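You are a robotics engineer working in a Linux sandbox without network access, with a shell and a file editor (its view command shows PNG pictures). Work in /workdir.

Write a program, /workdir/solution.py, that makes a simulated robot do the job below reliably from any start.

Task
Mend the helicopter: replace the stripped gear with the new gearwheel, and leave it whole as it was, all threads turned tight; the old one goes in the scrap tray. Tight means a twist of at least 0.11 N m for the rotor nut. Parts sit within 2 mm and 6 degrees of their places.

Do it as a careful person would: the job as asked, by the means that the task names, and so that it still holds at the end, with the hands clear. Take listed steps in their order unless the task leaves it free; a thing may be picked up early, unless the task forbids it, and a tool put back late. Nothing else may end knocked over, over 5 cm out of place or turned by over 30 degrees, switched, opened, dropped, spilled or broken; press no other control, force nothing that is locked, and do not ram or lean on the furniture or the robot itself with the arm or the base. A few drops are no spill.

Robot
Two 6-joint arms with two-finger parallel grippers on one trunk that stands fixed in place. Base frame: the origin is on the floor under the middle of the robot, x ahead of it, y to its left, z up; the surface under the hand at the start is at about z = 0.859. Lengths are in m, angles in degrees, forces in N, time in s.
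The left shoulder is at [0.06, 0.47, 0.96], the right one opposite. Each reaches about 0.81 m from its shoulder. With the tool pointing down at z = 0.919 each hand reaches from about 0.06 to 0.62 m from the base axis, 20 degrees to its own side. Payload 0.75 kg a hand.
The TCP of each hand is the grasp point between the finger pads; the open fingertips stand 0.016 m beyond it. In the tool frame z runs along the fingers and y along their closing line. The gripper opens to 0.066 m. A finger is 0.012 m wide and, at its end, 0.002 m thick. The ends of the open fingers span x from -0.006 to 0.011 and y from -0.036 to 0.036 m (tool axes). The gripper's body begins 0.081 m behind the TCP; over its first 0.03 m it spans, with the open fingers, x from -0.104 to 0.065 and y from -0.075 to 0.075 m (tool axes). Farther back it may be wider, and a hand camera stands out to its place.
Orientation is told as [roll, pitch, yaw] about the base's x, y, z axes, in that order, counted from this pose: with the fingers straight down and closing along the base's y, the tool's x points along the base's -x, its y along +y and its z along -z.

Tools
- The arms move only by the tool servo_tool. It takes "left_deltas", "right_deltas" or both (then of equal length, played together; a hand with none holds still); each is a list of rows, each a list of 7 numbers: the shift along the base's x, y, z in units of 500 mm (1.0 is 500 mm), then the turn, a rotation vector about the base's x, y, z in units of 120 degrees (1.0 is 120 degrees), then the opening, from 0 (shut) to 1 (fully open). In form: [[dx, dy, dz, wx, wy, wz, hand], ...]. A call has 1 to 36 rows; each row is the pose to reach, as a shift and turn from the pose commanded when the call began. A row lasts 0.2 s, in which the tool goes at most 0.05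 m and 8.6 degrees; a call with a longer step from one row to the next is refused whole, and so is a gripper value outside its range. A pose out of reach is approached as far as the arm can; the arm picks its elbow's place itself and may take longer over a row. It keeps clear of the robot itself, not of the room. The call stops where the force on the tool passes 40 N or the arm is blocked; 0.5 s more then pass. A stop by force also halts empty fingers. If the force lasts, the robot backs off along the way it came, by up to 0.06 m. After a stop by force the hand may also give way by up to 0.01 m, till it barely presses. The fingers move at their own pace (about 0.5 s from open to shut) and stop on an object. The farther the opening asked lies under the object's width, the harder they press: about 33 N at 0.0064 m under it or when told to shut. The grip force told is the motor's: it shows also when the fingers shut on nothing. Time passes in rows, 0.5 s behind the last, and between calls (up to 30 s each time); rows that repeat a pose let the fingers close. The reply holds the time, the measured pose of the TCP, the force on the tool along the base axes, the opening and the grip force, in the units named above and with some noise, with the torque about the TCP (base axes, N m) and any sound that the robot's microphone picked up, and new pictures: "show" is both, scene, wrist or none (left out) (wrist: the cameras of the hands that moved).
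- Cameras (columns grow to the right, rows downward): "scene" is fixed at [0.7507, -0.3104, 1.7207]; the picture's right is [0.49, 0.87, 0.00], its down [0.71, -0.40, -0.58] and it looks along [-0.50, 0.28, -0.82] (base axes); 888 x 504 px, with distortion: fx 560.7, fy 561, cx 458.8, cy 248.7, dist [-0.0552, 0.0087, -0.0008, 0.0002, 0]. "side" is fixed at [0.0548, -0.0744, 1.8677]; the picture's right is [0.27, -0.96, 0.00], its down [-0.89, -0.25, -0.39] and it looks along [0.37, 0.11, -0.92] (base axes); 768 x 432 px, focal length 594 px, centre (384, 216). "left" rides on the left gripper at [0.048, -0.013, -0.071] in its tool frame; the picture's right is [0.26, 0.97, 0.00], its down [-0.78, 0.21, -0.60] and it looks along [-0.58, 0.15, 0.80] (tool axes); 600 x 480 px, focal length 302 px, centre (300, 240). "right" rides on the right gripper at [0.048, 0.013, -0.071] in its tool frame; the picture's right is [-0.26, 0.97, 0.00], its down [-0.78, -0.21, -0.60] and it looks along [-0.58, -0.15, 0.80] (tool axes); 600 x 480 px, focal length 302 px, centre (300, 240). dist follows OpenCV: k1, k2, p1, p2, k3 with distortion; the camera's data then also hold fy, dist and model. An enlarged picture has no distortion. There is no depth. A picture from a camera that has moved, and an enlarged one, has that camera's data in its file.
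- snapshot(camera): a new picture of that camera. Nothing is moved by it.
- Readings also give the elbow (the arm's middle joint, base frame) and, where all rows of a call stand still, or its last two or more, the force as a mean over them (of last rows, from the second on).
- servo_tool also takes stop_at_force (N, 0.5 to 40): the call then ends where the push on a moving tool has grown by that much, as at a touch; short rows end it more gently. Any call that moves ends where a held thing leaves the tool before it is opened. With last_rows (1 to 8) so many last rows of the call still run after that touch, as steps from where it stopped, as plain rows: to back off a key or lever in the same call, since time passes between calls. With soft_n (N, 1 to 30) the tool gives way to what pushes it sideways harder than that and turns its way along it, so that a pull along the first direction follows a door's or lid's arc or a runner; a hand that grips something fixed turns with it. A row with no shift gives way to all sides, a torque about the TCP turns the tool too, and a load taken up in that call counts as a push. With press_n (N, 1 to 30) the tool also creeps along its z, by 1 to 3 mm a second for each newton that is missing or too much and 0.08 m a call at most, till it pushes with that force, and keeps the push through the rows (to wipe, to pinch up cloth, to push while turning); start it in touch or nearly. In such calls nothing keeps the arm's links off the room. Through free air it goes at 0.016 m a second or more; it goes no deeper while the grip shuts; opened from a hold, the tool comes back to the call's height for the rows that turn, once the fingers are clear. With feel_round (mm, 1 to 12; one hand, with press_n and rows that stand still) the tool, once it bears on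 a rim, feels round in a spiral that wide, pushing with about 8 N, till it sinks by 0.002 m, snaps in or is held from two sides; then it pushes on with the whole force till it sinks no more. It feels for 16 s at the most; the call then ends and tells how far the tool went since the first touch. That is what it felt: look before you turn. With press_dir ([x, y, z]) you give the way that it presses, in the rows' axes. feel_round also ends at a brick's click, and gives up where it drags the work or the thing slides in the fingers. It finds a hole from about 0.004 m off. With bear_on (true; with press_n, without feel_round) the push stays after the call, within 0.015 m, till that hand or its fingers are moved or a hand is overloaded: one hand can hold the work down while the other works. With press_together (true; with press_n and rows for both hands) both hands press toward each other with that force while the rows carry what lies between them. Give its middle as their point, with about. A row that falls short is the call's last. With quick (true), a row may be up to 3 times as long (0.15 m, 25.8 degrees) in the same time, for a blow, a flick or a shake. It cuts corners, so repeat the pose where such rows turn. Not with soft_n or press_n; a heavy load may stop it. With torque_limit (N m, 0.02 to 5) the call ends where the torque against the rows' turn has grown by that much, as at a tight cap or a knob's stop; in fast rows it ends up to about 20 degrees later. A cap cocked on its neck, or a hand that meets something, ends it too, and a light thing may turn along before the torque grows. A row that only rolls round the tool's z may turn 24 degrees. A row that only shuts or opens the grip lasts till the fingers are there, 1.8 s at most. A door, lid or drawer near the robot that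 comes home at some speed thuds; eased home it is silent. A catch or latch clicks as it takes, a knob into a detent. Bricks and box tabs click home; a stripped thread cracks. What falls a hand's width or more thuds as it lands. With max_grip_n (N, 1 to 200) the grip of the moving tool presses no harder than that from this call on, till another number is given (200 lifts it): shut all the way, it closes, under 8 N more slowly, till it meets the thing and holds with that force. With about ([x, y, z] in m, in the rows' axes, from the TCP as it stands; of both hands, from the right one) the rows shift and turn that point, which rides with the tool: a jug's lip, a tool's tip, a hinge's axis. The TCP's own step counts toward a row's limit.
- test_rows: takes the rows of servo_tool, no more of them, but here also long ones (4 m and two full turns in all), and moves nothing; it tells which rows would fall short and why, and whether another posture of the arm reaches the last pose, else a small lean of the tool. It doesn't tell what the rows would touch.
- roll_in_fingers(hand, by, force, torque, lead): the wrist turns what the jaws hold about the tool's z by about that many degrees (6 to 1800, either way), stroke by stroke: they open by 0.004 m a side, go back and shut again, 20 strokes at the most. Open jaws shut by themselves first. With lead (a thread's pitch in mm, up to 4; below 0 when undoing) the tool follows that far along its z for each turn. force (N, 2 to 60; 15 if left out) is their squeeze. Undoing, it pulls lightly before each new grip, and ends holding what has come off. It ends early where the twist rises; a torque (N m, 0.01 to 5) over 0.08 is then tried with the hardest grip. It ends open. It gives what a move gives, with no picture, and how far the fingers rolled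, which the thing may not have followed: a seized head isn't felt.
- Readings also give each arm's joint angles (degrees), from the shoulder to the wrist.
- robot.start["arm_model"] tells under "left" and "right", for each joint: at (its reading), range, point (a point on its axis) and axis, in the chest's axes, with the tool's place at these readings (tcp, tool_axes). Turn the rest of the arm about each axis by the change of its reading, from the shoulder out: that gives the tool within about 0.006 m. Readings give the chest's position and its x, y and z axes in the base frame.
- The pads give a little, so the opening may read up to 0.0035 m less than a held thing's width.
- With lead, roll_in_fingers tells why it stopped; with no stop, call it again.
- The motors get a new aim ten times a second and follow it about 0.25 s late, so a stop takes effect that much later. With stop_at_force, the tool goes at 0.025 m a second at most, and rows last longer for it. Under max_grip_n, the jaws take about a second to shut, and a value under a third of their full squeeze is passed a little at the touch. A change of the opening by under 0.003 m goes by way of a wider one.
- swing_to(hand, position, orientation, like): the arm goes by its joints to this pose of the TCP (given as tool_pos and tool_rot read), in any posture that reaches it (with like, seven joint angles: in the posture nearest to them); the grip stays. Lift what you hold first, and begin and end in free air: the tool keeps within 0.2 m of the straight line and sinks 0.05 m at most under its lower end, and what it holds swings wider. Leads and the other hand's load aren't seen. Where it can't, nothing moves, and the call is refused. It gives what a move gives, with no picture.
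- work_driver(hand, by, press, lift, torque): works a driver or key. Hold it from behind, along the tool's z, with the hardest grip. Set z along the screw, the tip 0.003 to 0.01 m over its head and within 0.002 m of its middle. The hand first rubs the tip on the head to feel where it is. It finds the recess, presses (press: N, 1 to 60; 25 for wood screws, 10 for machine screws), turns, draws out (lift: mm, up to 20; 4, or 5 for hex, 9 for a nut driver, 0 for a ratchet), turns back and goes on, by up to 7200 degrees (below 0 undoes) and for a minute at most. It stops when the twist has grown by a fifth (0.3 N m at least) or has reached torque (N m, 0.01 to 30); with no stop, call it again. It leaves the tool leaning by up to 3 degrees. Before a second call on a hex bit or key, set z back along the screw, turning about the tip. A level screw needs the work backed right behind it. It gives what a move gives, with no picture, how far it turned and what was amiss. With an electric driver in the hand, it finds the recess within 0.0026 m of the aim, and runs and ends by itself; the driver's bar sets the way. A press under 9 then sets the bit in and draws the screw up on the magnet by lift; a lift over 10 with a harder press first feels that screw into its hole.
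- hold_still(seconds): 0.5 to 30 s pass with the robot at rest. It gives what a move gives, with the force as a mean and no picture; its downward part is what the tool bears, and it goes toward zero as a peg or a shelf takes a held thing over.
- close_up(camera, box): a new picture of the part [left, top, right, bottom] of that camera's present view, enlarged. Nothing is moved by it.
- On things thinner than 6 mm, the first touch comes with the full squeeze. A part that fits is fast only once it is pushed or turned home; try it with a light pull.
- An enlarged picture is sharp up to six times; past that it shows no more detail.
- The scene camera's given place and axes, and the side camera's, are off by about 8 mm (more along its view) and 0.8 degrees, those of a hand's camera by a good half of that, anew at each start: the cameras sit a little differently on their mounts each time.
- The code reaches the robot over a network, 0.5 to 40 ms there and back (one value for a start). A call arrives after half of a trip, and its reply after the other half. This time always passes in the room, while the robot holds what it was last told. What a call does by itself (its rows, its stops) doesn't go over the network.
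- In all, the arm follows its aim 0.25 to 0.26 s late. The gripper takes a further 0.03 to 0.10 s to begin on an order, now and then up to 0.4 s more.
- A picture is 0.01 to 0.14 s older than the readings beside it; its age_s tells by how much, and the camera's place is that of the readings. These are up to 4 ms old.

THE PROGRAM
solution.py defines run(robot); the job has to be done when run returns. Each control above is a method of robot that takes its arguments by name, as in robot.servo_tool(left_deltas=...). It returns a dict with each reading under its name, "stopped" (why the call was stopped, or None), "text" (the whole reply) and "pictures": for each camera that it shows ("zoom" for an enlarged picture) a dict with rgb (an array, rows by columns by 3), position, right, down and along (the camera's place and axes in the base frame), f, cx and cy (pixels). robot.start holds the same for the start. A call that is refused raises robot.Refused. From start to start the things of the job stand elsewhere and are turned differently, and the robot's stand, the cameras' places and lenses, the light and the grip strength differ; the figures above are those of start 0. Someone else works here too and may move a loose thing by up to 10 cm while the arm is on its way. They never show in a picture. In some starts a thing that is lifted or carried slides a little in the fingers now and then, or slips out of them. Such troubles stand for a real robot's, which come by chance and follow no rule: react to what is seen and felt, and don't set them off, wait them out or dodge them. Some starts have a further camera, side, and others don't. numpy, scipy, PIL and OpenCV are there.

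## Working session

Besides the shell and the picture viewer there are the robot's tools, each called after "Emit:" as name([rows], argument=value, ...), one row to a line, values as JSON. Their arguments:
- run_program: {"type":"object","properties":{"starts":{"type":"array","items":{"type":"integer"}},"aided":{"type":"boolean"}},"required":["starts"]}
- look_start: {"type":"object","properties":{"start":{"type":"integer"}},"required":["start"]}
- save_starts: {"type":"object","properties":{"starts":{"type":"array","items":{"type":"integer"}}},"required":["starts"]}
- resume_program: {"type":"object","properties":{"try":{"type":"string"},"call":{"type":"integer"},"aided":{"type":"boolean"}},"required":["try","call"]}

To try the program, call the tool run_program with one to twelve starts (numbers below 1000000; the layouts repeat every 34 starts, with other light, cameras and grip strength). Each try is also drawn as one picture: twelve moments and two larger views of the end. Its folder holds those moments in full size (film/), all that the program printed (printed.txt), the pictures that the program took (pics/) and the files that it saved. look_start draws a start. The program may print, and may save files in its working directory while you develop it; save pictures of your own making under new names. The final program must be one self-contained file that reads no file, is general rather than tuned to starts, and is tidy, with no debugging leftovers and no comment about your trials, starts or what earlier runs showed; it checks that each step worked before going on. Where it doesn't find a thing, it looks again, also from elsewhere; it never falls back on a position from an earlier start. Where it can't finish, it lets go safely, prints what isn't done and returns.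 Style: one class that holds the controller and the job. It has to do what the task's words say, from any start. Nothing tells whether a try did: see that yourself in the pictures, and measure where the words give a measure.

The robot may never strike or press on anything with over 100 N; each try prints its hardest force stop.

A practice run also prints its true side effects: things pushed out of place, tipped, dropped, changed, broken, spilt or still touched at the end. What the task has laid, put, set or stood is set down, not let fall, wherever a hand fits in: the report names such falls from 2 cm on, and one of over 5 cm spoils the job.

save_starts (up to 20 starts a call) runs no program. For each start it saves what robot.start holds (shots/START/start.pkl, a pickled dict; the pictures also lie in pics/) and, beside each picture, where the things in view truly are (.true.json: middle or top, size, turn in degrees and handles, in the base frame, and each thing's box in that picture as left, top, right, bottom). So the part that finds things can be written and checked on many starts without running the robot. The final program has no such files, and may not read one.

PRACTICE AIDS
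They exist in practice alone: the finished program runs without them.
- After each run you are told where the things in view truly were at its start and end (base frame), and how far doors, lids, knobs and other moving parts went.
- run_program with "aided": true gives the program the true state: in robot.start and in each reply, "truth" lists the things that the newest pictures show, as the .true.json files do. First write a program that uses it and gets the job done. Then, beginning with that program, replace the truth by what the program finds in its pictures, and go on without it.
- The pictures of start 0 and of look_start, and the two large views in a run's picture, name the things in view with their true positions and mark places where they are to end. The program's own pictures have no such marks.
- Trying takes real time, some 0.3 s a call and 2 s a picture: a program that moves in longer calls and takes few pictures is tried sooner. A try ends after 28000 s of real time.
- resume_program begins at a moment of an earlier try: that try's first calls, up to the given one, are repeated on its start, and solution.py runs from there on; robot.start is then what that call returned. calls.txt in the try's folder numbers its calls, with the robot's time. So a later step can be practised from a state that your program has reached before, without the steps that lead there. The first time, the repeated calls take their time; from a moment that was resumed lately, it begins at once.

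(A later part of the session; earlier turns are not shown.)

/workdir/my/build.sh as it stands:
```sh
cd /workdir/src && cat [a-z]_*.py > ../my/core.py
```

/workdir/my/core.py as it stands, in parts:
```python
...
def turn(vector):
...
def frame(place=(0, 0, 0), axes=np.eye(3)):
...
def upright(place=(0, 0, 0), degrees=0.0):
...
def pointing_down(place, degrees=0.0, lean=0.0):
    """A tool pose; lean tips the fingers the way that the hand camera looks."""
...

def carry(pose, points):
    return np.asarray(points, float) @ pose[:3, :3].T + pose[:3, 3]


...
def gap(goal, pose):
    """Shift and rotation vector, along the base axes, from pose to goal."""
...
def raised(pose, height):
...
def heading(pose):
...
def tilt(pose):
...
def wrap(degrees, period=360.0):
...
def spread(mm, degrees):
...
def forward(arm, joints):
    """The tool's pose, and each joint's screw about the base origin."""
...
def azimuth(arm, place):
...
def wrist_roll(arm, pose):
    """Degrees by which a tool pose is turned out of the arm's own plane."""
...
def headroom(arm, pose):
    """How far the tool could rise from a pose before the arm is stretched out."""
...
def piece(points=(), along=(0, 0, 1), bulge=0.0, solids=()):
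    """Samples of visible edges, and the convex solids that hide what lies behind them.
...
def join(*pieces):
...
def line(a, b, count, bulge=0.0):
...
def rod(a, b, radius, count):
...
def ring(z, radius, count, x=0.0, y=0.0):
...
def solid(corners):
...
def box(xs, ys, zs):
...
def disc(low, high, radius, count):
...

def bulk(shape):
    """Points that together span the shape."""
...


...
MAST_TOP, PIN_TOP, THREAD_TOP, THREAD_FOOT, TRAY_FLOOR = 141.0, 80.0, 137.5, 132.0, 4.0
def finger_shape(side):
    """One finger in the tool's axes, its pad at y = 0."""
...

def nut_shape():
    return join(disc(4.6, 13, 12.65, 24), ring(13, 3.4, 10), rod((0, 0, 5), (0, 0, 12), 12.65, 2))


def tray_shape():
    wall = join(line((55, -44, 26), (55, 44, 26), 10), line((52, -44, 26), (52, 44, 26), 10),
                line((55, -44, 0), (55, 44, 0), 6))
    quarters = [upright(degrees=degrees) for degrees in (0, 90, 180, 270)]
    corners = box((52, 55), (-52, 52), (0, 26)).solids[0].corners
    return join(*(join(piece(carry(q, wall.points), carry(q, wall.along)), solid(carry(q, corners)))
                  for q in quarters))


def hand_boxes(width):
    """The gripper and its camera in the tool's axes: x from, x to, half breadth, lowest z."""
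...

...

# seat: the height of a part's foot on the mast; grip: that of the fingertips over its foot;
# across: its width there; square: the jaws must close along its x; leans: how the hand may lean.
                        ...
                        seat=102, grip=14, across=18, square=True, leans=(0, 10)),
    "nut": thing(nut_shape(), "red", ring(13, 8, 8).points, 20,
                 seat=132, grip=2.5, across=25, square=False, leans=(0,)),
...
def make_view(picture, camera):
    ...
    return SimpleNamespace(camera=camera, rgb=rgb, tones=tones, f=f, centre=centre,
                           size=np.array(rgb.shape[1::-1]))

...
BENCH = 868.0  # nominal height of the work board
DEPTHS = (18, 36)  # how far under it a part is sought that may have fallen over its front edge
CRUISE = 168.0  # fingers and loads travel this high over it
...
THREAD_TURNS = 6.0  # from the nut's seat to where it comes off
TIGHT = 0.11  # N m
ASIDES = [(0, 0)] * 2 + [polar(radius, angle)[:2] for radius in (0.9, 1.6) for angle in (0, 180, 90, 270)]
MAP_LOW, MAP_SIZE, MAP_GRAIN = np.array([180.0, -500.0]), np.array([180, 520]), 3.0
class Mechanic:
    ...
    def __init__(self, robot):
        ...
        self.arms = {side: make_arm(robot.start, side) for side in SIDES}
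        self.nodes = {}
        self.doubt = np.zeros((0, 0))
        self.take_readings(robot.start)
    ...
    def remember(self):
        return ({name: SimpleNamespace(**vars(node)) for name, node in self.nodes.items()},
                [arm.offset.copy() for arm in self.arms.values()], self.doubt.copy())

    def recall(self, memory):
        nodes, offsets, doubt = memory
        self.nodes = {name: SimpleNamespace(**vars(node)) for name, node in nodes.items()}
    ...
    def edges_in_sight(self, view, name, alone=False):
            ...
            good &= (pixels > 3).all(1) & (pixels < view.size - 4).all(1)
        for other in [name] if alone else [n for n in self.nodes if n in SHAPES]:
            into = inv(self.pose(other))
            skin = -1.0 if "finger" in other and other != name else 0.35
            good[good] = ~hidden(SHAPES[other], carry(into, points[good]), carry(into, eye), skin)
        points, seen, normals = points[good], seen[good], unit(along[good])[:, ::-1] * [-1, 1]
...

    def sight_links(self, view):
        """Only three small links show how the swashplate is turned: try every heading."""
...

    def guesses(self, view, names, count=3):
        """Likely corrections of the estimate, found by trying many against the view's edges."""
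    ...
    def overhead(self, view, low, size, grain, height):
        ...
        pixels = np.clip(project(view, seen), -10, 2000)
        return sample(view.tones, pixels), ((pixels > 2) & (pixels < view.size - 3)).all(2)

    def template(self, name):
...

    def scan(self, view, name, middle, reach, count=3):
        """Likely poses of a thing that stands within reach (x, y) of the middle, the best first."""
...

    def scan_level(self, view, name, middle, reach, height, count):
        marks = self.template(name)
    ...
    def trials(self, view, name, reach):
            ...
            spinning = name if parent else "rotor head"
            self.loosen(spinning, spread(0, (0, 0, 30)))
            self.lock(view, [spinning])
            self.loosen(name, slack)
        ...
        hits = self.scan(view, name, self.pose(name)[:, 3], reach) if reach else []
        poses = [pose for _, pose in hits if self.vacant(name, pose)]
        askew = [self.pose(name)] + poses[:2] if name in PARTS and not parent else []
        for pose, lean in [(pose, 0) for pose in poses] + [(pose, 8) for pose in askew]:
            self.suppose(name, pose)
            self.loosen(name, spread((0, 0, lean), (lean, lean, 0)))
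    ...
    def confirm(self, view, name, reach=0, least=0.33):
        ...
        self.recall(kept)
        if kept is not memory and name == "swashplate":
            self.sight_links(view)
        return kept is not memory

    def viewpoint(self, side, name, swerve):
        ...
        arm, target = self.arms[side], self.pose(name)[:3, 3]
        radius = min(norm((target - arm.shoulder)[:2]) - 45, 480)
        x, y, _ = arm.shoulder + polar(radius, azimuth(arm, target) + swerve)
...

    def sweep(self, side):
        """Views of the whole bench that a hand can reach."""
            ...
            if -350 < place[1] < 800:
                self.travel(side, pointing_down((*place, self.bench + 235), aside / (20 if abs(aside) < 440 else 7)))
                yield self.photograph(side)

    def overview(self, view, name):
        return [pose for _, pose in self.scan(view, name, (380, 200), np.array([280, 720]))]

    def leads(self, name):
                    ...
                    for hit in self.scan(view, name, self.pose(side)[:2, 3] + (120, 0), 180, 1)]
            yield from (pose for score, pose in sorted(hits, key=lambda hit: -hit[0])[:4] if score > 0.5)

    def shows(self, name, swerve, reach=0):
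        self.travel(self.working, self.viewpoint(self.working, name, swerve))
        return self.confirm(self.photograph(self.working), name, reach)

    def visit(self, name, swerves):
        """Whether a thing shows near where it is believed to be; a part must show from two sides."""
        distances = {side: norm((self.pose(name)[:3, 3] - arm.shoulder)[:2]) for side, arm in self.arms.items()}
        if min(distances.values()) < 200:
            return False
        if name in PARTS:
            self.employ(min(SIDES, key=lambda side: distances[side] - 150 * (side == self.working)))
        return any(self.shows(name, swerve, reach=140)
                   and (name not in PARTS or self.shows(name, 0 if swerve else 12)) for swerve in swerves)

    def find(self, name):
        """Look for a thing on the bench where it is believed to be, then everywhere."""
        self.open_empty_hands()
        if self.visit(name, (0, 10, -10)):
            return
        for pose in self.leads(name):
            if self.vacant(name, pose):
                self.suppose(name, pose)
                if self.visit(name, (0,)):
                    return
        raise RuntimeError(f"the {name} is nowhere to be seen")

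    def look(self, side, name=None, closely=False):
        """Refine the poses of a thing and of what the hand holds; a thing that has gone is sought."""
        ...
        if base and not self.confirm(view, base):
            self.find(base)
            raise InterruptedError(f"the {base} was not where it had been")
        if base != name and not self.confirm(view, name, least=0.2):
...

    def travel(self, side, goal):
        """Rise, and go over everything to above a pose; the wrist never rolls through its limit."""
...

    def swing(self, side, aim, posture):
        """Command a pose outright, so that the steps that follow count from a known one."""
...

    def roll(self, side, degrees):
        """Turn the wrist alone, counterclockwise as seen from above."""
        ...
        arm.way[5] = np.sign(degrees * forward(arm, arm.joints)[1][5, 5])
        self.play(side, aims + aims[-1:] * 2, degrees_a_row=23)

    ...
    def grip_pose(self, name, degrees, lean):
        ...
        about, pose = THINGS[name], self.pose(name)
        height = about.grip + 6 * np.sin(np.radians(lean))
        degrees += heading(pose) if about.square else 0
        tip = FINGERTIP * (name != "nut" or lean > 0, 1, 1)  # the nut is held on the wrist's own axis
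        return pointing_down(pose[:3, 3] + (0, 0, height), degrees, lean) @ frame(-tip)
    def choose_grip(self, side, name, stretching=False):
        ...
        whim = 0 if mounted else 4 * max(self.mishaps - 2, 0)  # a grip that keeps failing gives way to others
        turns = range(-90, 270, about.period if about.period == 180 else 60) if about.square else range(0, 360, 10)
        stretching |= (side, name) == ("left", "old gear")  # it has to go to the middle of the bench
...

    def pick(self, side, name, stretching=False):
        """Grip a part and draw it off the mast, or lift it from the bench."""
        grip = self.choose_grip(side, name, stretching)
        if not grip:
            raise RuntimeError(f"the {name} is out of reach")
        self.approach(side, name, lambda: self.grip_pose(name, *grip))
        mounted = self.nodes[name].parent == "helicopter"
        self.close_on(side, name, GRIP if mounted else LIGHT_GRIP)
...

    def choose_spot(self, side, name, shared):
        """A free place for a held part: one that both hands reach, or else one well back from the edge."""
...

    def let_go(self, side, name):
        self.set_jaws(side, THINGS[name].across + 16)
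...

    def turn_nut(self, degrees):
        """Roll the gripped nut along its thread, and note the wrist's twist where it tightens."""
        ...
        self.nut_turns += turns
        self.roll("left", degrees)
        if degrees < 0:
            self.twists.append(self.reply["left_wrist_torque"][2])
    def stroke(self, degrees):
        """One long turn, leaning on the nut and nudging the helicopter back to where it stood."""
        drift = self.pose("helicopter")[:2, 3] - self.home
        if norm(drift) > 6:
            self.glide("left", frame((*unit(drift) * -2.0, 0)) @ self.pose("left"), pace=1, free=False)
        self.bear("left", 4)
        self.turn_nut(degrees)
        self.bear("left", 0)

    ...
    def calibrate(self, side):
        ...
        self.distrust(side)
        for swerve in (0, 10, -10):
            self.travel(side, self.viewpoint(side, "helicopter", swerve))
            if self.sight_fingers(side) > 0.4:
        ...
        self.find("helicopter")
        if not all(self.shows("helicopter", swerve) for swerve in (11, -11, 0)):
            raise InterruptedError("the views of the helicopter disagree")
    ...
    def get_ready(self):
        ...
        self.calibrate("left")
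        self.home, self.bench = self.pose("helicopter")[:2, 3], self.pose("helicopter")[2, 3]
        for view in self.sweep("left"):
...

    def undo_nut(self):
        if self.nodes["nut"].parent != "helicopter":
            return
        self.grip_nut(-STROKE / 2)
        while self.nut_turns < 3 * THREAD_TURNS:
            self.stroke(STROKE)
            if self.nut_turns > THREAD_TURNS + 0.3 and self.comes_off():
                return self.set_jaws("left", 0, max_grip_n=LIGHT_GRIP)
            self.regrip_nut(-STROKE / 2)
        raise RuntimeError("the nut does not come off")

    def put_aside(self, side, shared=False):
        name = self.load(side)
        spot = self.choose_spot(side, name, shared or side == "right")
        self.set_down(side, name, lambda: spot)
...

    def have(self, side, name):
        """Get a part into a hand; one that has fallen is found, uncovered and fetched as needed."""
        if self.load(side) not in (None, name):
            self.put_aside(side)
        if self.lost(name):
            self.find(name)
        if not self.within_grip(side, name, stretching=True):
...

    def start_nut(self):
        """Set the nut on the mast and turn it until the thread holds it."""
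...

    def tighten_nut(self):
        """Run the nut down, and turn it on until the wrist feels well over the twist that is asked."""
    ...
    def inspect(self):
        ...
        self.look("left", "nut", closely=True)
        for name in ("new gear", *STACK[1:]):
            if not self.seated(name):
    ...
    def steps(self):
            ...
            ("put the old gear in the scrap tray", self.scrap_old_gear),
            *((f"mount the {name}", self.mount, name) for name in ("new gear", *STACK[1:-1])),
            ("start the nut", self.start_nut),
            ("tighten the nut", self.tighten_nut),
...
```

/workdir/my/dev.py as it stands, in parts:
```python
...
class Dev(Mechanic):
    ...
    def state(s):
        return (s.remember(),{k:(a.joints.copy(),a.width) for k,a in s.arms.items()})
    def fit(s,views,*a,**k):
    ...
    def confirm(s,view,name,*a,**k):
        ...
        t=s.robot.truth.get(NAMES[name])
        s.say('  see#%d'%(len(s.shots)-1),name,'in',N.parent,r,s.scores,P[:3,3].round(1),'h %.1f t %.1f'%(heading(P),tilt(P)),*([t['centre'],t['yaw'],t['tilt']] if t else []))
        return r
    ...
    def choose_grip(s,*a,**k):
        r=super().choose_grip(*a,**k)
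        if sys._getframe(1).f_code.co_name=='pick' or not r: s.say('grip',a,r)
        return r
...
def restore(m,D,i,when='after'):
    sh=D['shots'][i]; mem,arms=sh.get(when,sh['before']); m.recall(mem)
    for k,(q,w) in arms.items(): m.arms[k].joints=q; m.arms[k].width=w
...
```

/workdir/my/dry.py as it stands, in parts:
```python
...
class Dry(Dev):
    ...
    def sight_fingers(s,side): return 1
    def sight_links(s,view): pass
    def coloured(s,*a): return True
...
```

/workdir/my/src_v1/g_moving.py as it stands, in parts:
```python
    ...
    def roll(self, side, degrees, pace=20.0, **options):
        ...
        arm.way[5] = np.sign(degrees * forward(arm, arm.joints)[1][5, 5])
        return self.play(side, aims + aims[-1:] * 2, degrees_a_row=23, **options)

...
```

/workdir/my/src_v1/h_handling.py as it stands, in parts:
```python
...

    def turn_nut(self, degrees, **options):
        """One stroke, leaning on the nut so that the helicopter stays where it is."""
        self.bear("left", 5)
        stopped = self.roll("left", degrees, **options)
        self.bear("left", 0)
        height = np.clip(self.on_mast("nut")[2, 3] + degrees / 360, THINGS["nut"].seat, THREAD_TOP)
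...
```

View /workdir/my/m.png

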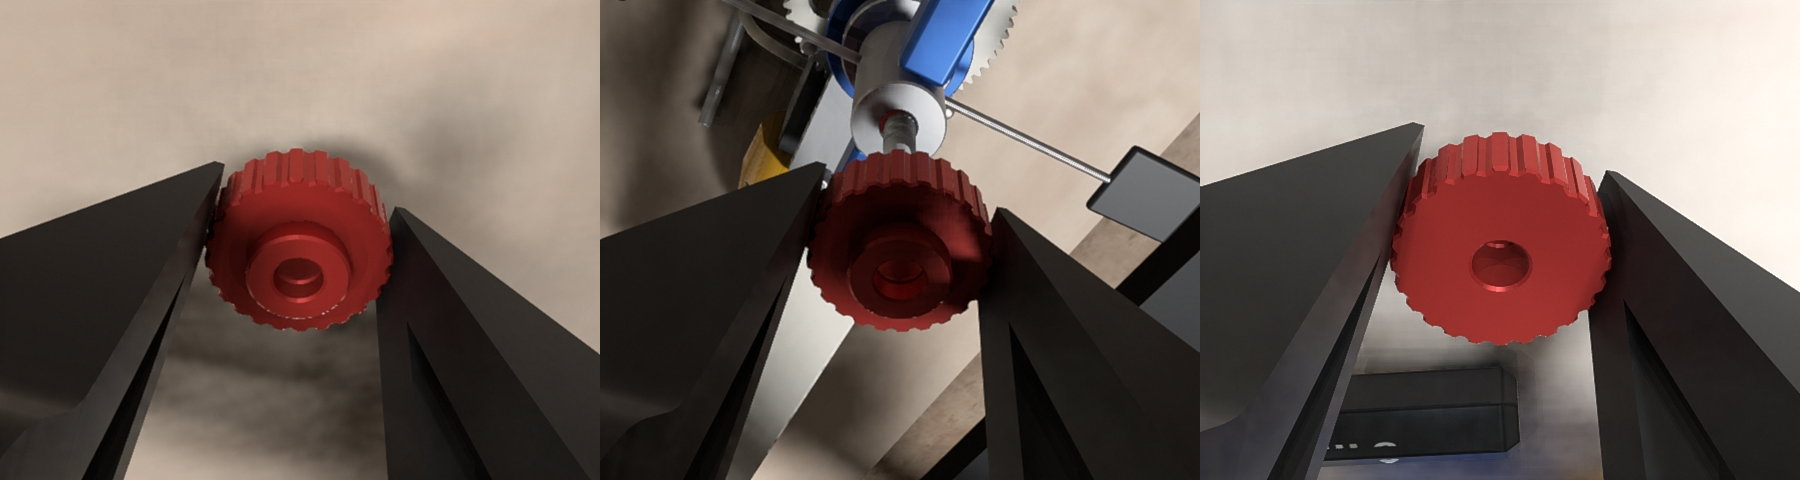

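```bash
cd /workdir; cp -r src my/src_v3; cp my/core.py my/core_v3.py; cat > my/e1.py <<'E'
import re,os
from ed import *
os.chdir('/workdir/src')
# geometry
sub('a_geometry.py','''def carry(pose, points):''','''def tipped(degrees, old=0.0, new=0.0):
    """A turn about the x axis that brings the point at height old to height new."""
    return frame((0, 0, new), turn([np.radians(degrees), 0, 0])) @ frame((0, 0, -old))


def carry(pose, points):''')
sub('b_shapes.py','''def bulk(shape):''','''def posed(shape, pose):
    return join(piece(carry(pose, shape.points), shape.along @ pose[:3, :3].T, shape.bulge),
                *(solid(carry(pose, body.corners)) for body in shape.solids))


def bulk(shape):''')
f='c_models.py'
between(f,'def nut_shape','def hand_boxes','''def nut_shape():
    return join(disc(4.6, 13, 12.65, 24), ring(13, 3.4, 10), rod((0, 0, 5), (0, 0, 12), 12.65, 2),
                disc(0, 4.6, 6.7, 14), ring(0, 3.4, 10), rod((0, 0, 0), (0, 0, 4.6), 6.7, 2))


def tray_shape():
    wall = join(line((55, -44, 26), (55, 44, 26), 10), line((52, -44, 26), (52, 44, 26), 10),
                line((55, -44, 0), (55, 44, 0), 6), box((52, 55), (-52, 52), (0, 26)))
    return join(*(posed(wall, upright(degrees=degrees)) for degrees in (0, 90, 180, 270)))


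''')
sub(f,'''# seat: the height''','''def nut_lying(quarters, middle, period, grip):
    """The nut tipped over by quarter turns; middle is the height of its knurled rim's centre."""
    return thing(posed(nut_shape(), tipped(90 * quarters, 8.8, middle)), "red", ring(middle + 3, 4, 8).points, period,
                 seat=132, grip=grip, across=25, square=quarters == 1, leans=(0,), quarters=quarters, middle=middle)


NUTS = (nut_lying(0, 8.8, 20, 2.5), nut_lying(1, 12.65, 360, 3.3), nut_lying(2, 4.2, 20, 0.8))

# seat: the height''')
between(f,'''    "nut": thing(nut_shape()''',None,'''    "nut": NUTS[0],
}
FINGERS = {f"{side} finger {s}": SimpleNamespace(shape=finger_shape(s)) for side in ("left", "right") for s in (1, -1)}
FINGERTIP = np.array([3.0, 0.0, 16.0])
STACK = ("old gear", "bridge", "swashplate", "rotor head", "nut")
UNDER_NUT = ("new gear", *STACK[1:-1])
PARTS = ("new gear", *STACK)
''')
for f in ('e_class.py','f_finding.py','g_moving.py','h_handling.py','i_job.py'):
    s=open(f).read()
    s=s.replace('THINGS[','self.things['); s=re.sub(r'SHAPES\[(\w+)\]',r'self.things[\1].shape',s); s=s.replace('in SHAPES','in self.things')
    open(f,'w').write(s)
sub('d_pictures.py','''size=np.array(rgb.shape[1::-1]))''','''size=np.array(rgb.shape[1::-1]), open=np.ones(rgb.shape[:2], np.uint8))''')
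f='e_class.py'
sub(f,'''        self.nodes = {}
''','''        self.things = {**THINGS, **FINGERS}
        self.nodes = {}
''')
sub(f,'''ASIDES = [''','''TIPPING = (-38, 42)  # degrees that the hand leans before and after it tips the nut over
ASIDES = [''')
sub(f,'''self.arms.values()], self.doubt.copy())''','''self.arms.values()], self.doubt.copy(), self.things["nut"])''')
sub(f,'''nodes, offsets, doubt = memory''','''nodes, offsets, doubt, self.things["nut"] = memory''')
sub(f,'''            skin = -1.0 if "finger" in other and other != name else 0.35
''','''            apart = not self.nodes[name].parent and other not in self.group(name)
            skin = -1.0 if "finger" in other and other != name else -2.0 if apart else 0.35
''')
between(f,'    def sight_links','    def guesses','''    def sight_heading(self, view, name):
        """Try every heading of a part against a view, and keep one that shows clearly better."""
        period, scores = self.things[name].period, []
        for _ in range(period // 2):
            scores.append(self.match(view, [name]))
            self.spin(name, 2)
        best = 2 * np.argmax(scores) * (max(scores) > scores[0] + 0.025)
        self.spin(name, wrap(best, period) - period)

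    def sight_boss(self, view):
        """Either way up the nut has the same outline: see whether its boss is on top."""
        memory, score, about = self.remember(), self.match(view, ["nut"]), self.things["nut"]
        other = self.things["nut"] = NUTS[2 - about.quarters]
        self.nodes["nut"].pose = self.nodes["nut"].pose @ frame((0, 0, about.middle - other.middle))
        self.fit([view], ["nut"])
        if self.match(view, ["nut"]) < score + 0.05:
            self.recall(memory)

''')
f='f_finding.py'
sub(f,'''((pixels > 2) & (pixels < view.size - 3)).all(2)
''','''sample(view.open, pixels, cv2.BORDER_CONSTANT) > 0

    def blank_others(self, view, name):
        """Close a view to the search for a thing wherever it shows other known things."""
        view.open[:] = 1
        for other in set(self.nodes) & set(self.things) - set(self.group(name)):
            into = inv(self.pose(view.camera)) @ self.pose(other)
            for corners in (carry(into, body.corners) for body in self.things[other].shape.solids):
                if corners[:, 2].min() > 5 and not self.lost(other):
                    cv2.fillConvexPoly(view.open, cv2.convexHull(project(view, corners).astype(np.int32)), 0)
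        view.open = cv2.erode(view.open, np.ones((9, 9)))
''')
between(f,'    def scan(','    def scan_level','''    def front_edge(self):
        return MAP_LOW[0] + MAP_GRAIN * self.bare.any(0).argmax()

    def scan(self, view, name, middle, reach, count=3):
        """Score, pose and model for likely places of a thing within reach (x, y) of the middle."""
        self.blank_others(view, name)
        found, believed = [], self.things[name]
        for about in NUTS[:2] if name == "nut" else [believed]:
            self.things[name] = about
            for depth in DEPTHS if name in PARTS and self.bare.any() else [0]:
                found += [(score, pose, about)
                          for score, pose in self.scan_level(view, name, middle, reach, -depth, count)
                          if not depth or pose[0, 3] < self.front_edge() + 30]
        self.things[name] = believed
        return sorted(found, key=lambda hit: -hit[0])[:count + 1]

''')
sub('e_class.py','''DEPTHS = (18, 36)  # how far under it a part is sought that may have fallen over its front edge''','''DEPTHS = (0, 18, 36)  # how far under it a part is sought, for it may have fallen over the front edge''')
sub(f,'''            self.loosen(spinning, spread(0, (0, 0, 30)))
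''','''            self.sight_heading(view, spinning)
            self.loosen(spinning, spread(0, (0, 0, 10)))
''')
between(f,'        poses = [pose for _, pose in hits','            self.suppose(name, pose)','''        level = [(pose, about, 0) for _, pose, about in hits if self.vacant(name, pose)]
        askew = [(pose, about, 8) for pose, about, _ in [(self.pose(name), self.things[name], 0)] + level[:2]]
        for pose, self.things[name], lean in level + askew * (name in PARTS and not parent):
''')
sub(f,'''        if kept is not memory and name == "swashplate":
            self.sight_links(view)
        return kept is not memory
''','''        if kept is memory:
            return False
        if name == "swashplate":
            self.sight_heading(view, name)
        if name == "nut" and self.nodes[name].parent != "helicopter" and not self.things[name].square:
            self.sight_boss(view)
        return True
''')
sub(f,'''[:2]) - 45, 480)''','''[:2]) - (30 if name in PARTS else 45), 480)''')
sub(f,'''    def sweep(self, side):''','''    def survey(self, side, pose):
        """A view from a pose, with the fingers wide apart if they are empty."""
        self.travel(side, pose)
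        if self.arms[side].opening < 1 and not self.load(side):
            self.set_jaws(side, 66)
        return self.photograph(side)

    def sweep(self, side):''')
sub(f,'''                self.travel(side, pointing_down((*place, self.bench + 235), aside / (20 if abs(aside) < 440 else 7)))
                yield self.photograph(side)
''','''                degrees = aside / (20 if abs(aside) < 440 else 7)
                yield self.survey(side, pointing_down((*place, self.bench + 235), degrees))
''')
sub(f,'''for _, pose in self.scan(view, name, (380''','''for _, pose, _ in self.scan(view, name, (380''')
sub(f,'''for score, pose in sorted(hits''','''for score, pose, _ in sorted(hits''')
between(f,'    def shows(','    def look(','''    def shows(self, name, swerve, reach=0):
        return self.confirm(self.survey(self.working, self.viewpoint(self.working, name, swerve)), name, reach)

    def visit(self, name):
        """Whether a thing shows near where it is believed to be; a part must show from two sides."""
        distances = {side: norm((self.pose(name)[:3, 3] - arm.shoulder)[:2]) for side, arm in self.arms.items()}
        if min(distances.values()) < 200:
            return False
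        if name in PARTS:
            self.employ(min(SIDES, key=lambda side: distances[side] - 150 * (side == self.working)))
        return any(self.shows(name, first, reach=140)
                   and (name not in PARTS or any(self.shows(name, second) for second in SWERVES if second != first))
                   for first in SWERVES)

    def find(self, name):
        """Look for a thing on the bench where it is believed to be, then everywhere."""
        self.open_empty_hands()
        if self.visit(name):
            return
        for pose in self.leads(name):
            if self.vacant(name, pose):
                self.suppose(name, pose)
                if self.visit(name):
                    return
        raise RuntimeError(f"the {name} is nowhere to be seen")

''')
sub('e_class.py','''TIPPING = ''','''SWERVES = (0, 11, -11)  # degrees round the shoulder between views of one thing
TIPPING = ''')
sub(f,'''            self.find(base)
''','''            before = self.pose(base)
            self.find(base)
            if base == "helicopter" and norm(gap(self.pose(base), before)[:2]) > 25:
                self.home = self.pose(base)  # someone has put it elsewhere
''')
f='g_moving.py'
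between(f,'    def travel(','    def swing','''    def route(self, side, start, goal):
        """The corners of the way between two places; a small load goes round the nose, not over it."""
        if self.load(side) in (None, "rotor head"):
            return np.array([start, goal])
        mast = self.pose("helicopter")
        ends = carry(inv(mast), [start, goal])[:, :2]
        order = np.argsort(norm(ends, axis=1))
        (near, far), back = ends[order], np.sign(mast[0, 0])
        corners = [carry(mast, (65 * back, y, CRUISE + 15)) for y in (50, 170)
                   if norm(near) < 30 and abs(far[0]) < 65 and far[1] > y + 20]
        corners = [corner for corner in corners if headroom(self.arms[side], pointing_down(corner)) > -10]
        return np.array([start, *corners[::order[1] - order[0]], goal])

    def travel(self, side, goal):
        """Rise, and go over everything to above a pose; the wrist never rolls through its limit."""
        arm = self.arms[side]
        if arm.astray:
            self.glide(side, self.cruising(side, self.pose(side)), pace=8, free=False)
            self.swing(side, forward(arm, arm.joints)[0], np.degrees(np.insert(arm.joints, 2, 0)))
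        start = self.pose(side)
        spin = (wrist_roll(arm, goal) + azimuth(arm, goal[:3, 3])
                - wrist_roll(arm, start) - azimuth(arm, start[:3, 3]))
        lean = turn([0, 0, np.radians(-spin)]) @ gap(goal, upright(degrees=spin) @ start)[3:]
        corners = self.route(side, start[:3, 3], goal[:3, 3])
        covered = np.r_[0, np.cumsum(norm(np.diff(corners[:, :2], axis=0), axis=1) + 0.01)]
        count = int(np.ceil(max(covered[-1] / 24, abs(spin) / 7, np.degrees(norm(lean)) / 5)))

        def under_way(share):
            x, y = (np.interp(share * covered[-1], covered, corners[:, k]) for k in (0, 1))
            z = start[2, 3] + share * (goal[2, 3] - start[2, 3])
            return upright((x, y, z), spin * share) @ frame(axes=turn(lean * share) @ start[:3, :3])

        self.glide(side, *(self.cruising(side, under_way(share)) for share in (0, 0, *np.linspace(0, 1, count + 1))))

''')
sub(f,'def roll(self, side, degrees):','def roll(self, side, degrees, **options):')
sub(f,'degrees_a_row=23)','degrees_a_row=23, **options)')
f='h_handling.py'
sub(f,'''height = about.grip + 6 * np.sin(np.radians(lean))''','''height = about.grip + 6 * np.sin(np.radians(abs(lean)))''')
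sub(f,'''(name != "nut" or lean > 0, 1, 1)''','''(name != "nut" or lean != 0, 1, 1)''')
sub(f,'''about.period if about.period == 180 else 60)''','''60 if about.period == 120 else 180)''')
sub(f,'''    def pick(self, side, name, stretching=False):
        """Grip a part and draw it off the mast, or lift it from the bench."""
        grip = self.choose_grip(side, name, stretching)
        if not grip:
            raise RuntimeError(f"the {name} is out of reach")
        self.approach(side, name, lambda: self.grip_pose(name, *grip))
''','''    def reach_for(self, side, name, stretching=False):
        grip = self.choose_grip(side, name, stretching)
        if not grip:
            raise RuntimeError(f"the {name} is out of reach")
        self.approach(side, name, lambda: self.grip_pose(name, *grip))

    def pick(self, side, name, stretching=False):
        """Grip a part and draw it off the mast, or lift it from the bench."""
        self.reach_for(side, name, stretching)
''')
between(f,'    def choose_spot','    def let_go','''    def choose_spot(self, side, name, shared=False, tipping=False):
        """A free place for a held part: one that both hands reach, or else one well back from the edge.

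        For tipping, the hand needs room to lean far to both sides.
        """
        about, mast = self.things[name], self.pose("helicopter")
        room, obstacles = self.room_map(name), self.surroundings(name)
        cells = np.argwhere(room[::3, ::3] > 10)[:, ::-1] * 3
        places = MAP_LOW + cells * MAP_GRAIN
        radii = {hand: norm(places - arm.shoulder[:2], axis=1) for hand, arm in self.arms.items()}
        if shared:
            cost = 0.25 * np.maximum(*radii.values())
        else:
            cost = (0.08 * norm(places - mast[:2, 3], axis=1) + 0.5 * np.maximum(radii[side] - 490, 0)
                    + 0.6 * np.maximum(self.front_edge() + 130 - places[:, 0], 0))
        ground = rod((0, -150, 0), (0, 150, 0), 1, 20).points + np.repeat([(40, 0, 0), (-40, 0, 0)], 20, axis=0)
        options = []
        for degrees in heading(mast) + np.arange(0, 360, 90 if about.square else 30):
            covered = np.round(carry(upright(degrees=degrees), ground if tipping else about.bulk)[:, :2] / MAP_GRAIN)
            u, v = np.clip(cells[:, None] + np.unique(covered.astype(int), axis=0), 0, MAP_SIZE - 1).T
            margin = room[v, u].min(0)
            worth = np.minimum(margin, 14 if shared else 36) - cost - 1e3 * (margin < 5)
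            for k in np.argsort(-worth)[:150:2]:
                spot = upright((*places[k], self.bench), degrees)
                hand, grip = self.holding(name, spot), raised(spot, about.grip + FINGERTIP[2])[:3, 3]
                later = ([pointing_down(grip, degrees - 90, lean) for lean in TIPPING] if tipping
                         else [pointing_down(grip, heading(hand))] * (not shared))
                if not shared or self.reaches(OTHER[side], spot[:3, 3]):
                    merit = min(self.merit(side, pose, name, obstacles) for pose in [hand, *later])
                    options.append((worth[k] + merit, spot))
        worth, spot = max(options, key=lambda option: option[0], default=(-1e3, None))
        if worth < -500:
            raise RuntimeError(f"there is no free place for the {name}")
        return spot

    def set_down(self, side, name, spot, target=None):
        """Carry a held part to spot(), which may go by the latest estimate of a target, and leave it there."""
        self.travel(side, self.holding(name, spot()))
        if target:
            self.look(side, target)
        self.lower(side, name, spot, target)

    def lower(self, side, name, spot, target=None):
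        """Lower a held part until it or the fingertips touch down, let go, and see that it stays."""
        self.glide(side, self.holding(name, raised(spot(), 34 if target else 14)))
        self.look(side, target)
        floor = spot()[2, 3]
        stilts = max(0, floor - carry(self.holding(name, spot()), FINGERTIP)[2])
        self.glide(side, self.holding(name, raised(spot(), stilts - 3)), pace=1.5, free=False)
        if self.pose(name)[2, 3] > floor + stilts + 4 + self.mishaps:
            cell = (spot()[:2, 3] - MAP_LOW) / MAP_GRAIN
            self.bare[np.hypot(*(np.indices(self.bare.shape)[::-1].T - cell).T) < 6] = False
            raise InterruptedError(f"something is in the way of the {name}")
        self.bear(side, 0)
        self.stand(name, self.pose(name), 1.5, 3, floor - self.bench)
        self.let_go(side, name)
        self.look(side, name)

    def right_nut(self):
        """Tip a held nut that had fallen over back onto its foot, a quarter turn with each grip."""
        spot = self.choose_spot("left", "nut", tipping=True)
        self.set_down("left", "nut", lambda: spot)
        for about in NUTS[self.things["nut"].quarters:0:-1]:
            degrees, after = heading(spot) * (not about.square) - 90, NUTS[about.quarters - 1]
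            self.approach("left", "nut", lambda: self.grip_pose("nut", degrees, TIPPING[0]))
            self.close_on("left", "nut", LIGHT_GRIP)
            foot = upright(self.pose("nut")[:3, 3], heading(self.pose("left")) + 90)
            self.things["nut"], self.nodes["nut"].pose = after, foot @ tipped(90, after.middle, about.middle)
            self.take_hold("left", "nut")
            self.glide("left", raised(self.pose("left"), 30), pace=4, free=False)
            self.lower("left", "nut", lambda: spot @ tipped(90 + TIPPING[0] - TIPPING[1], after.middle, after.middle))

''')
sub(f,'def turn_nut(self, degrees):','def turn_nut(self, degrees, **options):')
sub(f,'self.roll("left", degrees)\n','self.roll("left", degrees, **options)\n')
sub(f,'''self.pose("helicopter")[:2, 3] - self.home
''','''gap(self.pose("helicopter"), self.home)[:2]
''')
sub(f,'''        self.turn_nut(degrees)
        self.bear''','''        self.turn_nut(degrees, torque_limit=JAM if self.nut_turns > 0.5 else 5)
        self.bear''')
sub('e_class.py','''TIGHT = 0.11  # N m
''','''TIGHT, JAM = 0.11, 0.08  # N m: the twist that is asked, and one that a free nut never needs
''')
f='i_job.py'
sub(f,'''        for swerve in (0, 10, -10):
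            self.travel''','''        for swerve in SWERVES:
            self.travel''')
sub(f,'for swerve in (11, -11, 0))','for swerve in SWERVES[::-1])')
sub(f,'''self.pose("helicopter")[:2, 3], self.pose''','''self.pose("helicopter"), self.pose''')
between(f,'    def undo_nut','    def put_aside','''    def undo_nut(self):
        """Turn the nut until it comes off; the hand keeps it."""
        if self.nodes["nut"].parent != "helicopter":
            return
        self.grip_nut(-STROKE / 2)
        while self.nut_turns < THREAD_TURNS or not self.comes_off():
            if self.nut_turns > 3 * THREAD_TURNS:
                raise RuntimeError("the nut does not come off")
            if wrist_roll(self.arms["left"], self.pose("left")) > 0:
                self.regrip_nut(-STROKE / 2)
            self.stroke(STROKE)
        self.set_jaws("left", 0, max_grip_n=LIGHT_GRIP)

''')
sub(f,'''    def have(self, side, name):
        """Get a part into a hand; one that has fallen is found, uncovered and fetched as needed."""
        if self.load(side) not in (None, name):
            self.put_aside(side)
        if self.lost(name):
''','''    def uncover(self, name):
        """Lay aside all that sits over a part on the mast."""
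        for other in STACK[::-1]:
            together = self.nodes[name].parent == self.nodes[other].parent == "helicopter"
            if together and self.things[other].seat > self.things[name].seat:
                self.lay_aside(other)

    def have(self, side, name):
        """Get a part into a hand; one that has fallen is found, uncovered and fetched as needed."""
        if self.load(side) not in (None, name):
            self.put_aside(side)
        self.uncover(name)
        if name == "nut":
            self.undo_nut()
        if self.lost(name):
''')
between(f,'    def start_nut','    def tighten_nut','''    def displaced(self):
        """Whether the work has dragged the helicopter well out of its place."""
        change = inv(self.home) @ self.pose("helicopter")
        middle = np.array([0, -80, 0])
        return abs(heading(change)) > 14 or norm(carry(change, middle) - middle) > 28

    def straighten(self):
        """Slide a displaced helicopter back by its bridge."""
        if self.displaced():
            if self.load("left"):
                self.put_aside("left")
            self.uncover("bridge")
            self.reach_for("left", "bridge")
            self.close_on("left", "bridge", FIRM_GRIP)
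            hand = inv(self.pose("helicopter")) @ self.pose("left")
            self.glide("left", self.home @ hand, pace=4, free=False)
            self.bear("left", 0)
            self.stand("helicopter", self.pose("left") @ inv(hand), 4, 5)
            self.let_go("left", "bridge")
            self.look("left", "helicopter")

    def ready_for_nut(self):
        return all(map(self.seated, UNDER_NUT)) and not self.displaced()

    def have_nut_ready(self):
        """Get the nut upright and square into the left hand, with all in order under its place."""
        for _ in range(8):
            self.have("left", "nut")
            hold = self.nodes["nut"].pose
            if self.things["nut"].quarters:
                self.right_nut()
            elif not self.ready_for_nut():
                self.straighten()
                for name in UNDER_NUT:
                    if not self.seated(name):
                        self.mount(name)
            elif tilt(hold) < 174 or abs(hold[0, 3]) > 4.5:
                self.put_aside("left")
            else:
                return
        raise RuntimeError("the nut cannot be made ready")

    def set_nut_on(self, aside):
        """Lower the nut onto the mast; returns whether it is seen to sit over the tip."""
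        self.have_nut_ready()
        degrees = STROKE / 2 - wrist_roll(self.arms["left"], self.over_mast("nut", THREAD_TOP, 0))
        self.travel("left", self.over_mast("nut", MAST_TOP + 6, degrees))
        self.line_up("nut", degrees, aside)
        self.sinks_to("nut", THREAD_TOP, degrees, aside)
        self.look("left", "helicopter", closely=True)
        pose = self.on_mast("nut")
        return pose[2, 3] < THREAD_TOP + 1.8 and norm(pose[:2, 3]) < 2 and tilt(pose) < 6

    def start_nut(self):
        """Set the nut on the mast and turn it until the thread holds it."""
        for aside in ASIDES:
            if self.nodes["nut"].parent == "helicopter":
                self.grip_nut(STROKE / 2)
            elif self.set_nut_on(aside):
                self.thread("nut", THREAD_TOP)
                self.nut_turns = THREAD_TURNS
            else:
                continue
            self.stroke(-STROKE)
            if not self.comes_off():
                if self.ready_for_nut():
                    return
                self.undo_nut()
        raise RuntimeError("the nut does not take the thread")

''')
sub(f,'for name in ("new gear", *STACK[1:]):','for name in (*UNDER_NUT, "nut"):')
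sub(f,'''            *((f"mount the {name}", self.mount, name) for name in ("new gear", *STACK[1:-1])),
''','''            *((f"mount the {name}", self.mount, name) for name in UNDER_NUT[:2]),
            ("see that the helicopter stands in its place", self.straighten),
            *((f"mount the {name}", self.mount, name) for name in UNDER_NUT[2:]),
''')
f='../my/dev.py'
sub(f,"if n in SHAPES","if n in m.things")
sub(f,"mem,arms=sh.get(when,sh['before']); m.recall(mem)","mem,arms=sh.get(when,sh['before']); m.recall((*mem[:3],NUTS[mem[3] if len(mem)>3 else 0]))")
sub(f,"return (s.remember(),{k","mem=s.remember(); return ((*mem[:3],mem[3].quarters),{k")
sub(f,"name,'in',N.parent,r,","name+('/%d'%s.things[name].quarters if name=='nut' else ''),'in',N.parent,r,")
sub(f,"co_name=='pick'","co_name=='reach_for'")
sub('../my/dry.py',"def sight_links(s,view): pass","def sight_heading(s,*a): pass\n    def sight_boss(s,*a): pass")
E
cd my; python3 e1.py && bash build.sh && python3 dry.py 0 5 19 | cut -c1-900; python3 t1.py | cut -c1-260
```

```text
spot (left, nut, False) [ 83. 244.] -120;grip (left, rotor head, False) (-90, 0);spot (left, rotor head, False) [  2. 343.] 0;grip (left, swashplate, False) (-90, 0);spot (left, swashplate, False) [ 74. 172.] 90;grip (left, bridge, False) (-90, 0);spot (left, bridge, False) [ 83. 451.] 180;grip (left, old gear, False) (320, 18);spot (left, old gear, True) [ -88. -116.] -30;grip (right, old gear, False) (60, 10);grip (left, new gear, False) (330, 0);grip (left, bridge, False) (-90, 0);grip (left, swashplate, False) (-90, 0);grip (left, rotor head, False) (-90, 0);grip (left, nut, False) (350, 0);
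spot (left, nut, False) [ 65. 265.] -120;grip (left, rotor head, False) (-90, 0);spot (left, rotor head, False) [  2. 472.] 180;grip (left, swashplate, False) (-90, 0);spot (left, swashplate, False) [ 74. 130.] 90;grip (left, bridge, False) (-90, 0);spot (left, bridge, False) [92. 13.] 0;grip (left, old gear, False) (330, 18);spot (left, old gear, True) [ -88. -266.] -30;grip (right, old gear, False) (10, 20);grip (left, new gear, False) (0, 0);grip (left, bridge, False) (-90, 0);grip (left, swashplate, False) (-90, 0);grip (left, rotor head, False) (-90, 0);grip (left, nut, False) (10, 0);
spot (left, nut, False) [ 88. 239.] -120;grip (left, rotor head, False) (-90, 0);spot (left, rotor head, False) [ -2. 347.] 180;grip (left, swashplate, False) (-90, 0);spot (left, swashplate, False) [ 70. 131.] 90;grip (left, bridge, False) (-90, 0);spot (left, bridge, False) [ 79. 455.] 180;grip (left, old gear, False) (320, 18);spot (left, old gear, True) [ -83. -166.] -30;grip (right, old gear, False) (60, 10);grip (left, new gear, False) (300, 0);grip (left, bridge, False) (-90, 0);grip (left, swashplate, False) (-90, 0);grip (left, rotor head, False) (-90, 0);grip (left, nut, False) (350, 0);
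Stopped: the nut does not take the thread. Not done: start the nut; tighten the nut; see that all parts sit right.
0 calls 632 pics 187 t 1099 cpu 26
Stopped: the nut does not take the thread. Not done: start the nut; tighten the nut; see that all parts sit right.
5 calls 629 pics 187 t 1088 cpu 22
Stopped: the nut does not take the thread. Not done: start the nut; tighten the nut; see that all parts sit right.
19 calls 632 pics 187 t 1105 cpu 23
0.78354394
007_left.png True (0.55, 398.0, 66.0, 868.0, 0)
009_left.png True (0.54, 398.0, 66.0, 868.0, 0)
012_left.png True (0.51, 398.0, 68.0, 868.0, 0)
016_left.png True (0.48, 398.0, 67.0, 868.0, 0)
018_left.png True (0.53, 398.0, 67.0, 868.0, 0)
[ 0.42 -3.33  0.06]
rotor head True [427.5  518.08 868.  ]
nut True [494.35 300.31 867.89]
bridge True [501.97 410.02 868.17]
395_left True [(-0.0, 502.0, 410.0, 868.0, 0), (0.0, 502.0, 410.0, 868.0, 0), (0.52, 570.0, 397.0, 871.0, 0)] [569.77 396.55 870.75]
397_left True [(0.52, 570.0, 397.0, 869.0, 0)] [570.27 396.88 869.49]
(-90, 0)
395_left True [(-0.0, 502.0, 410.0, 868.0, 0), (0.0, 502.0, 410.0, 868.0, 0), (0.52, 570.0, 397.0, 871.0, 0)] [569.77 396.55 870.74]
397_left True [(0.52, 570.0, 397.0, 869.0, 0)] [570.27 396.88 869.49]
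(-90, 0)
395_left True [(-0.0, 502.0, 410.0, 868.0, 0), (0.0, 502.0, 410.0, 868.0, 0), (0.52, 570.0, 397.0, 871.0, 0)] [569.77 396.56 870.74]
397_left True [(0.52, 570.0, 397.0, 870.0, 0)] [570.26 396.89 869.5 ]
(-90, 0)
395_left True [(-0.0, 502.0, 410.0, 868.0, 0), (0.0, 502.0, 410.0, 868.0, 0), (0.52, 570.0, 397.0, 871.0, 0)] [569.75 396.55 870.77]
397_left True [(0.52, 570.0, 397.0, 870.0, 0)] [570.26 396.89 869.51]
(-90, 0)
```

```bash
cd /workdir; ls; ls my src; wc -l src/*.py my/core.py; cat solution.py; ls runs | tail -20
```

```text
my
pics
runs
shots
solution.py
src
start0
my:
F1.pkl
G0.pkl
G1.pkl
__pycache__
ba.py
ba0.py
baretest.py
base.py
build.sh
calls.py
coltest.py
core.py
core_v3.py
dev.py
dims.py
drift.py
dry.py
e1.py
ed.py
fing0.py
kin.py
linktest.py
m.png
m1.png
m2.png
model0.py
mont.py
mstat.py
ortho.py
plot.py
pm.py
pv.py
reach.py
rp.py
sab.py
sag.npy
sagfit.py
scantest.py
src_v1
src_v2
src_v3
stiff.py
t1.py
tips.py
top.py
vis.py

src:
a_geometry.py
b_shapes.py
c_models.py
d_pictures.py
e_class.py
f_finding.py
g_moving.py
h_handling.py
i_job.py
   163 src/a_geometry.py
    91 src/b_shapes.py
   133 src/c_models.py
    73 src/d_pictures.py
   308 src/e_class.py
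   231 src/f_finding.py
   190 src/g_moving.py
   324 src/h_handling.py
   282 src/i_job.py
  1795 my/core.py
  3590 total
import sys; sys.path.insert(0,'/workdir/my')
from dev import *
def run(robot): main(robot,lambda m:m.repair())
025_start23
026_start200
026_start201
027_start202
027_start203
027_start204
027_start205
027_start206
027_start207
027_start208
027_start209
027_start210
027_start211
027_start212
027_start213
028_start205
028_start206
028_start208
028_start209
028_start212
```

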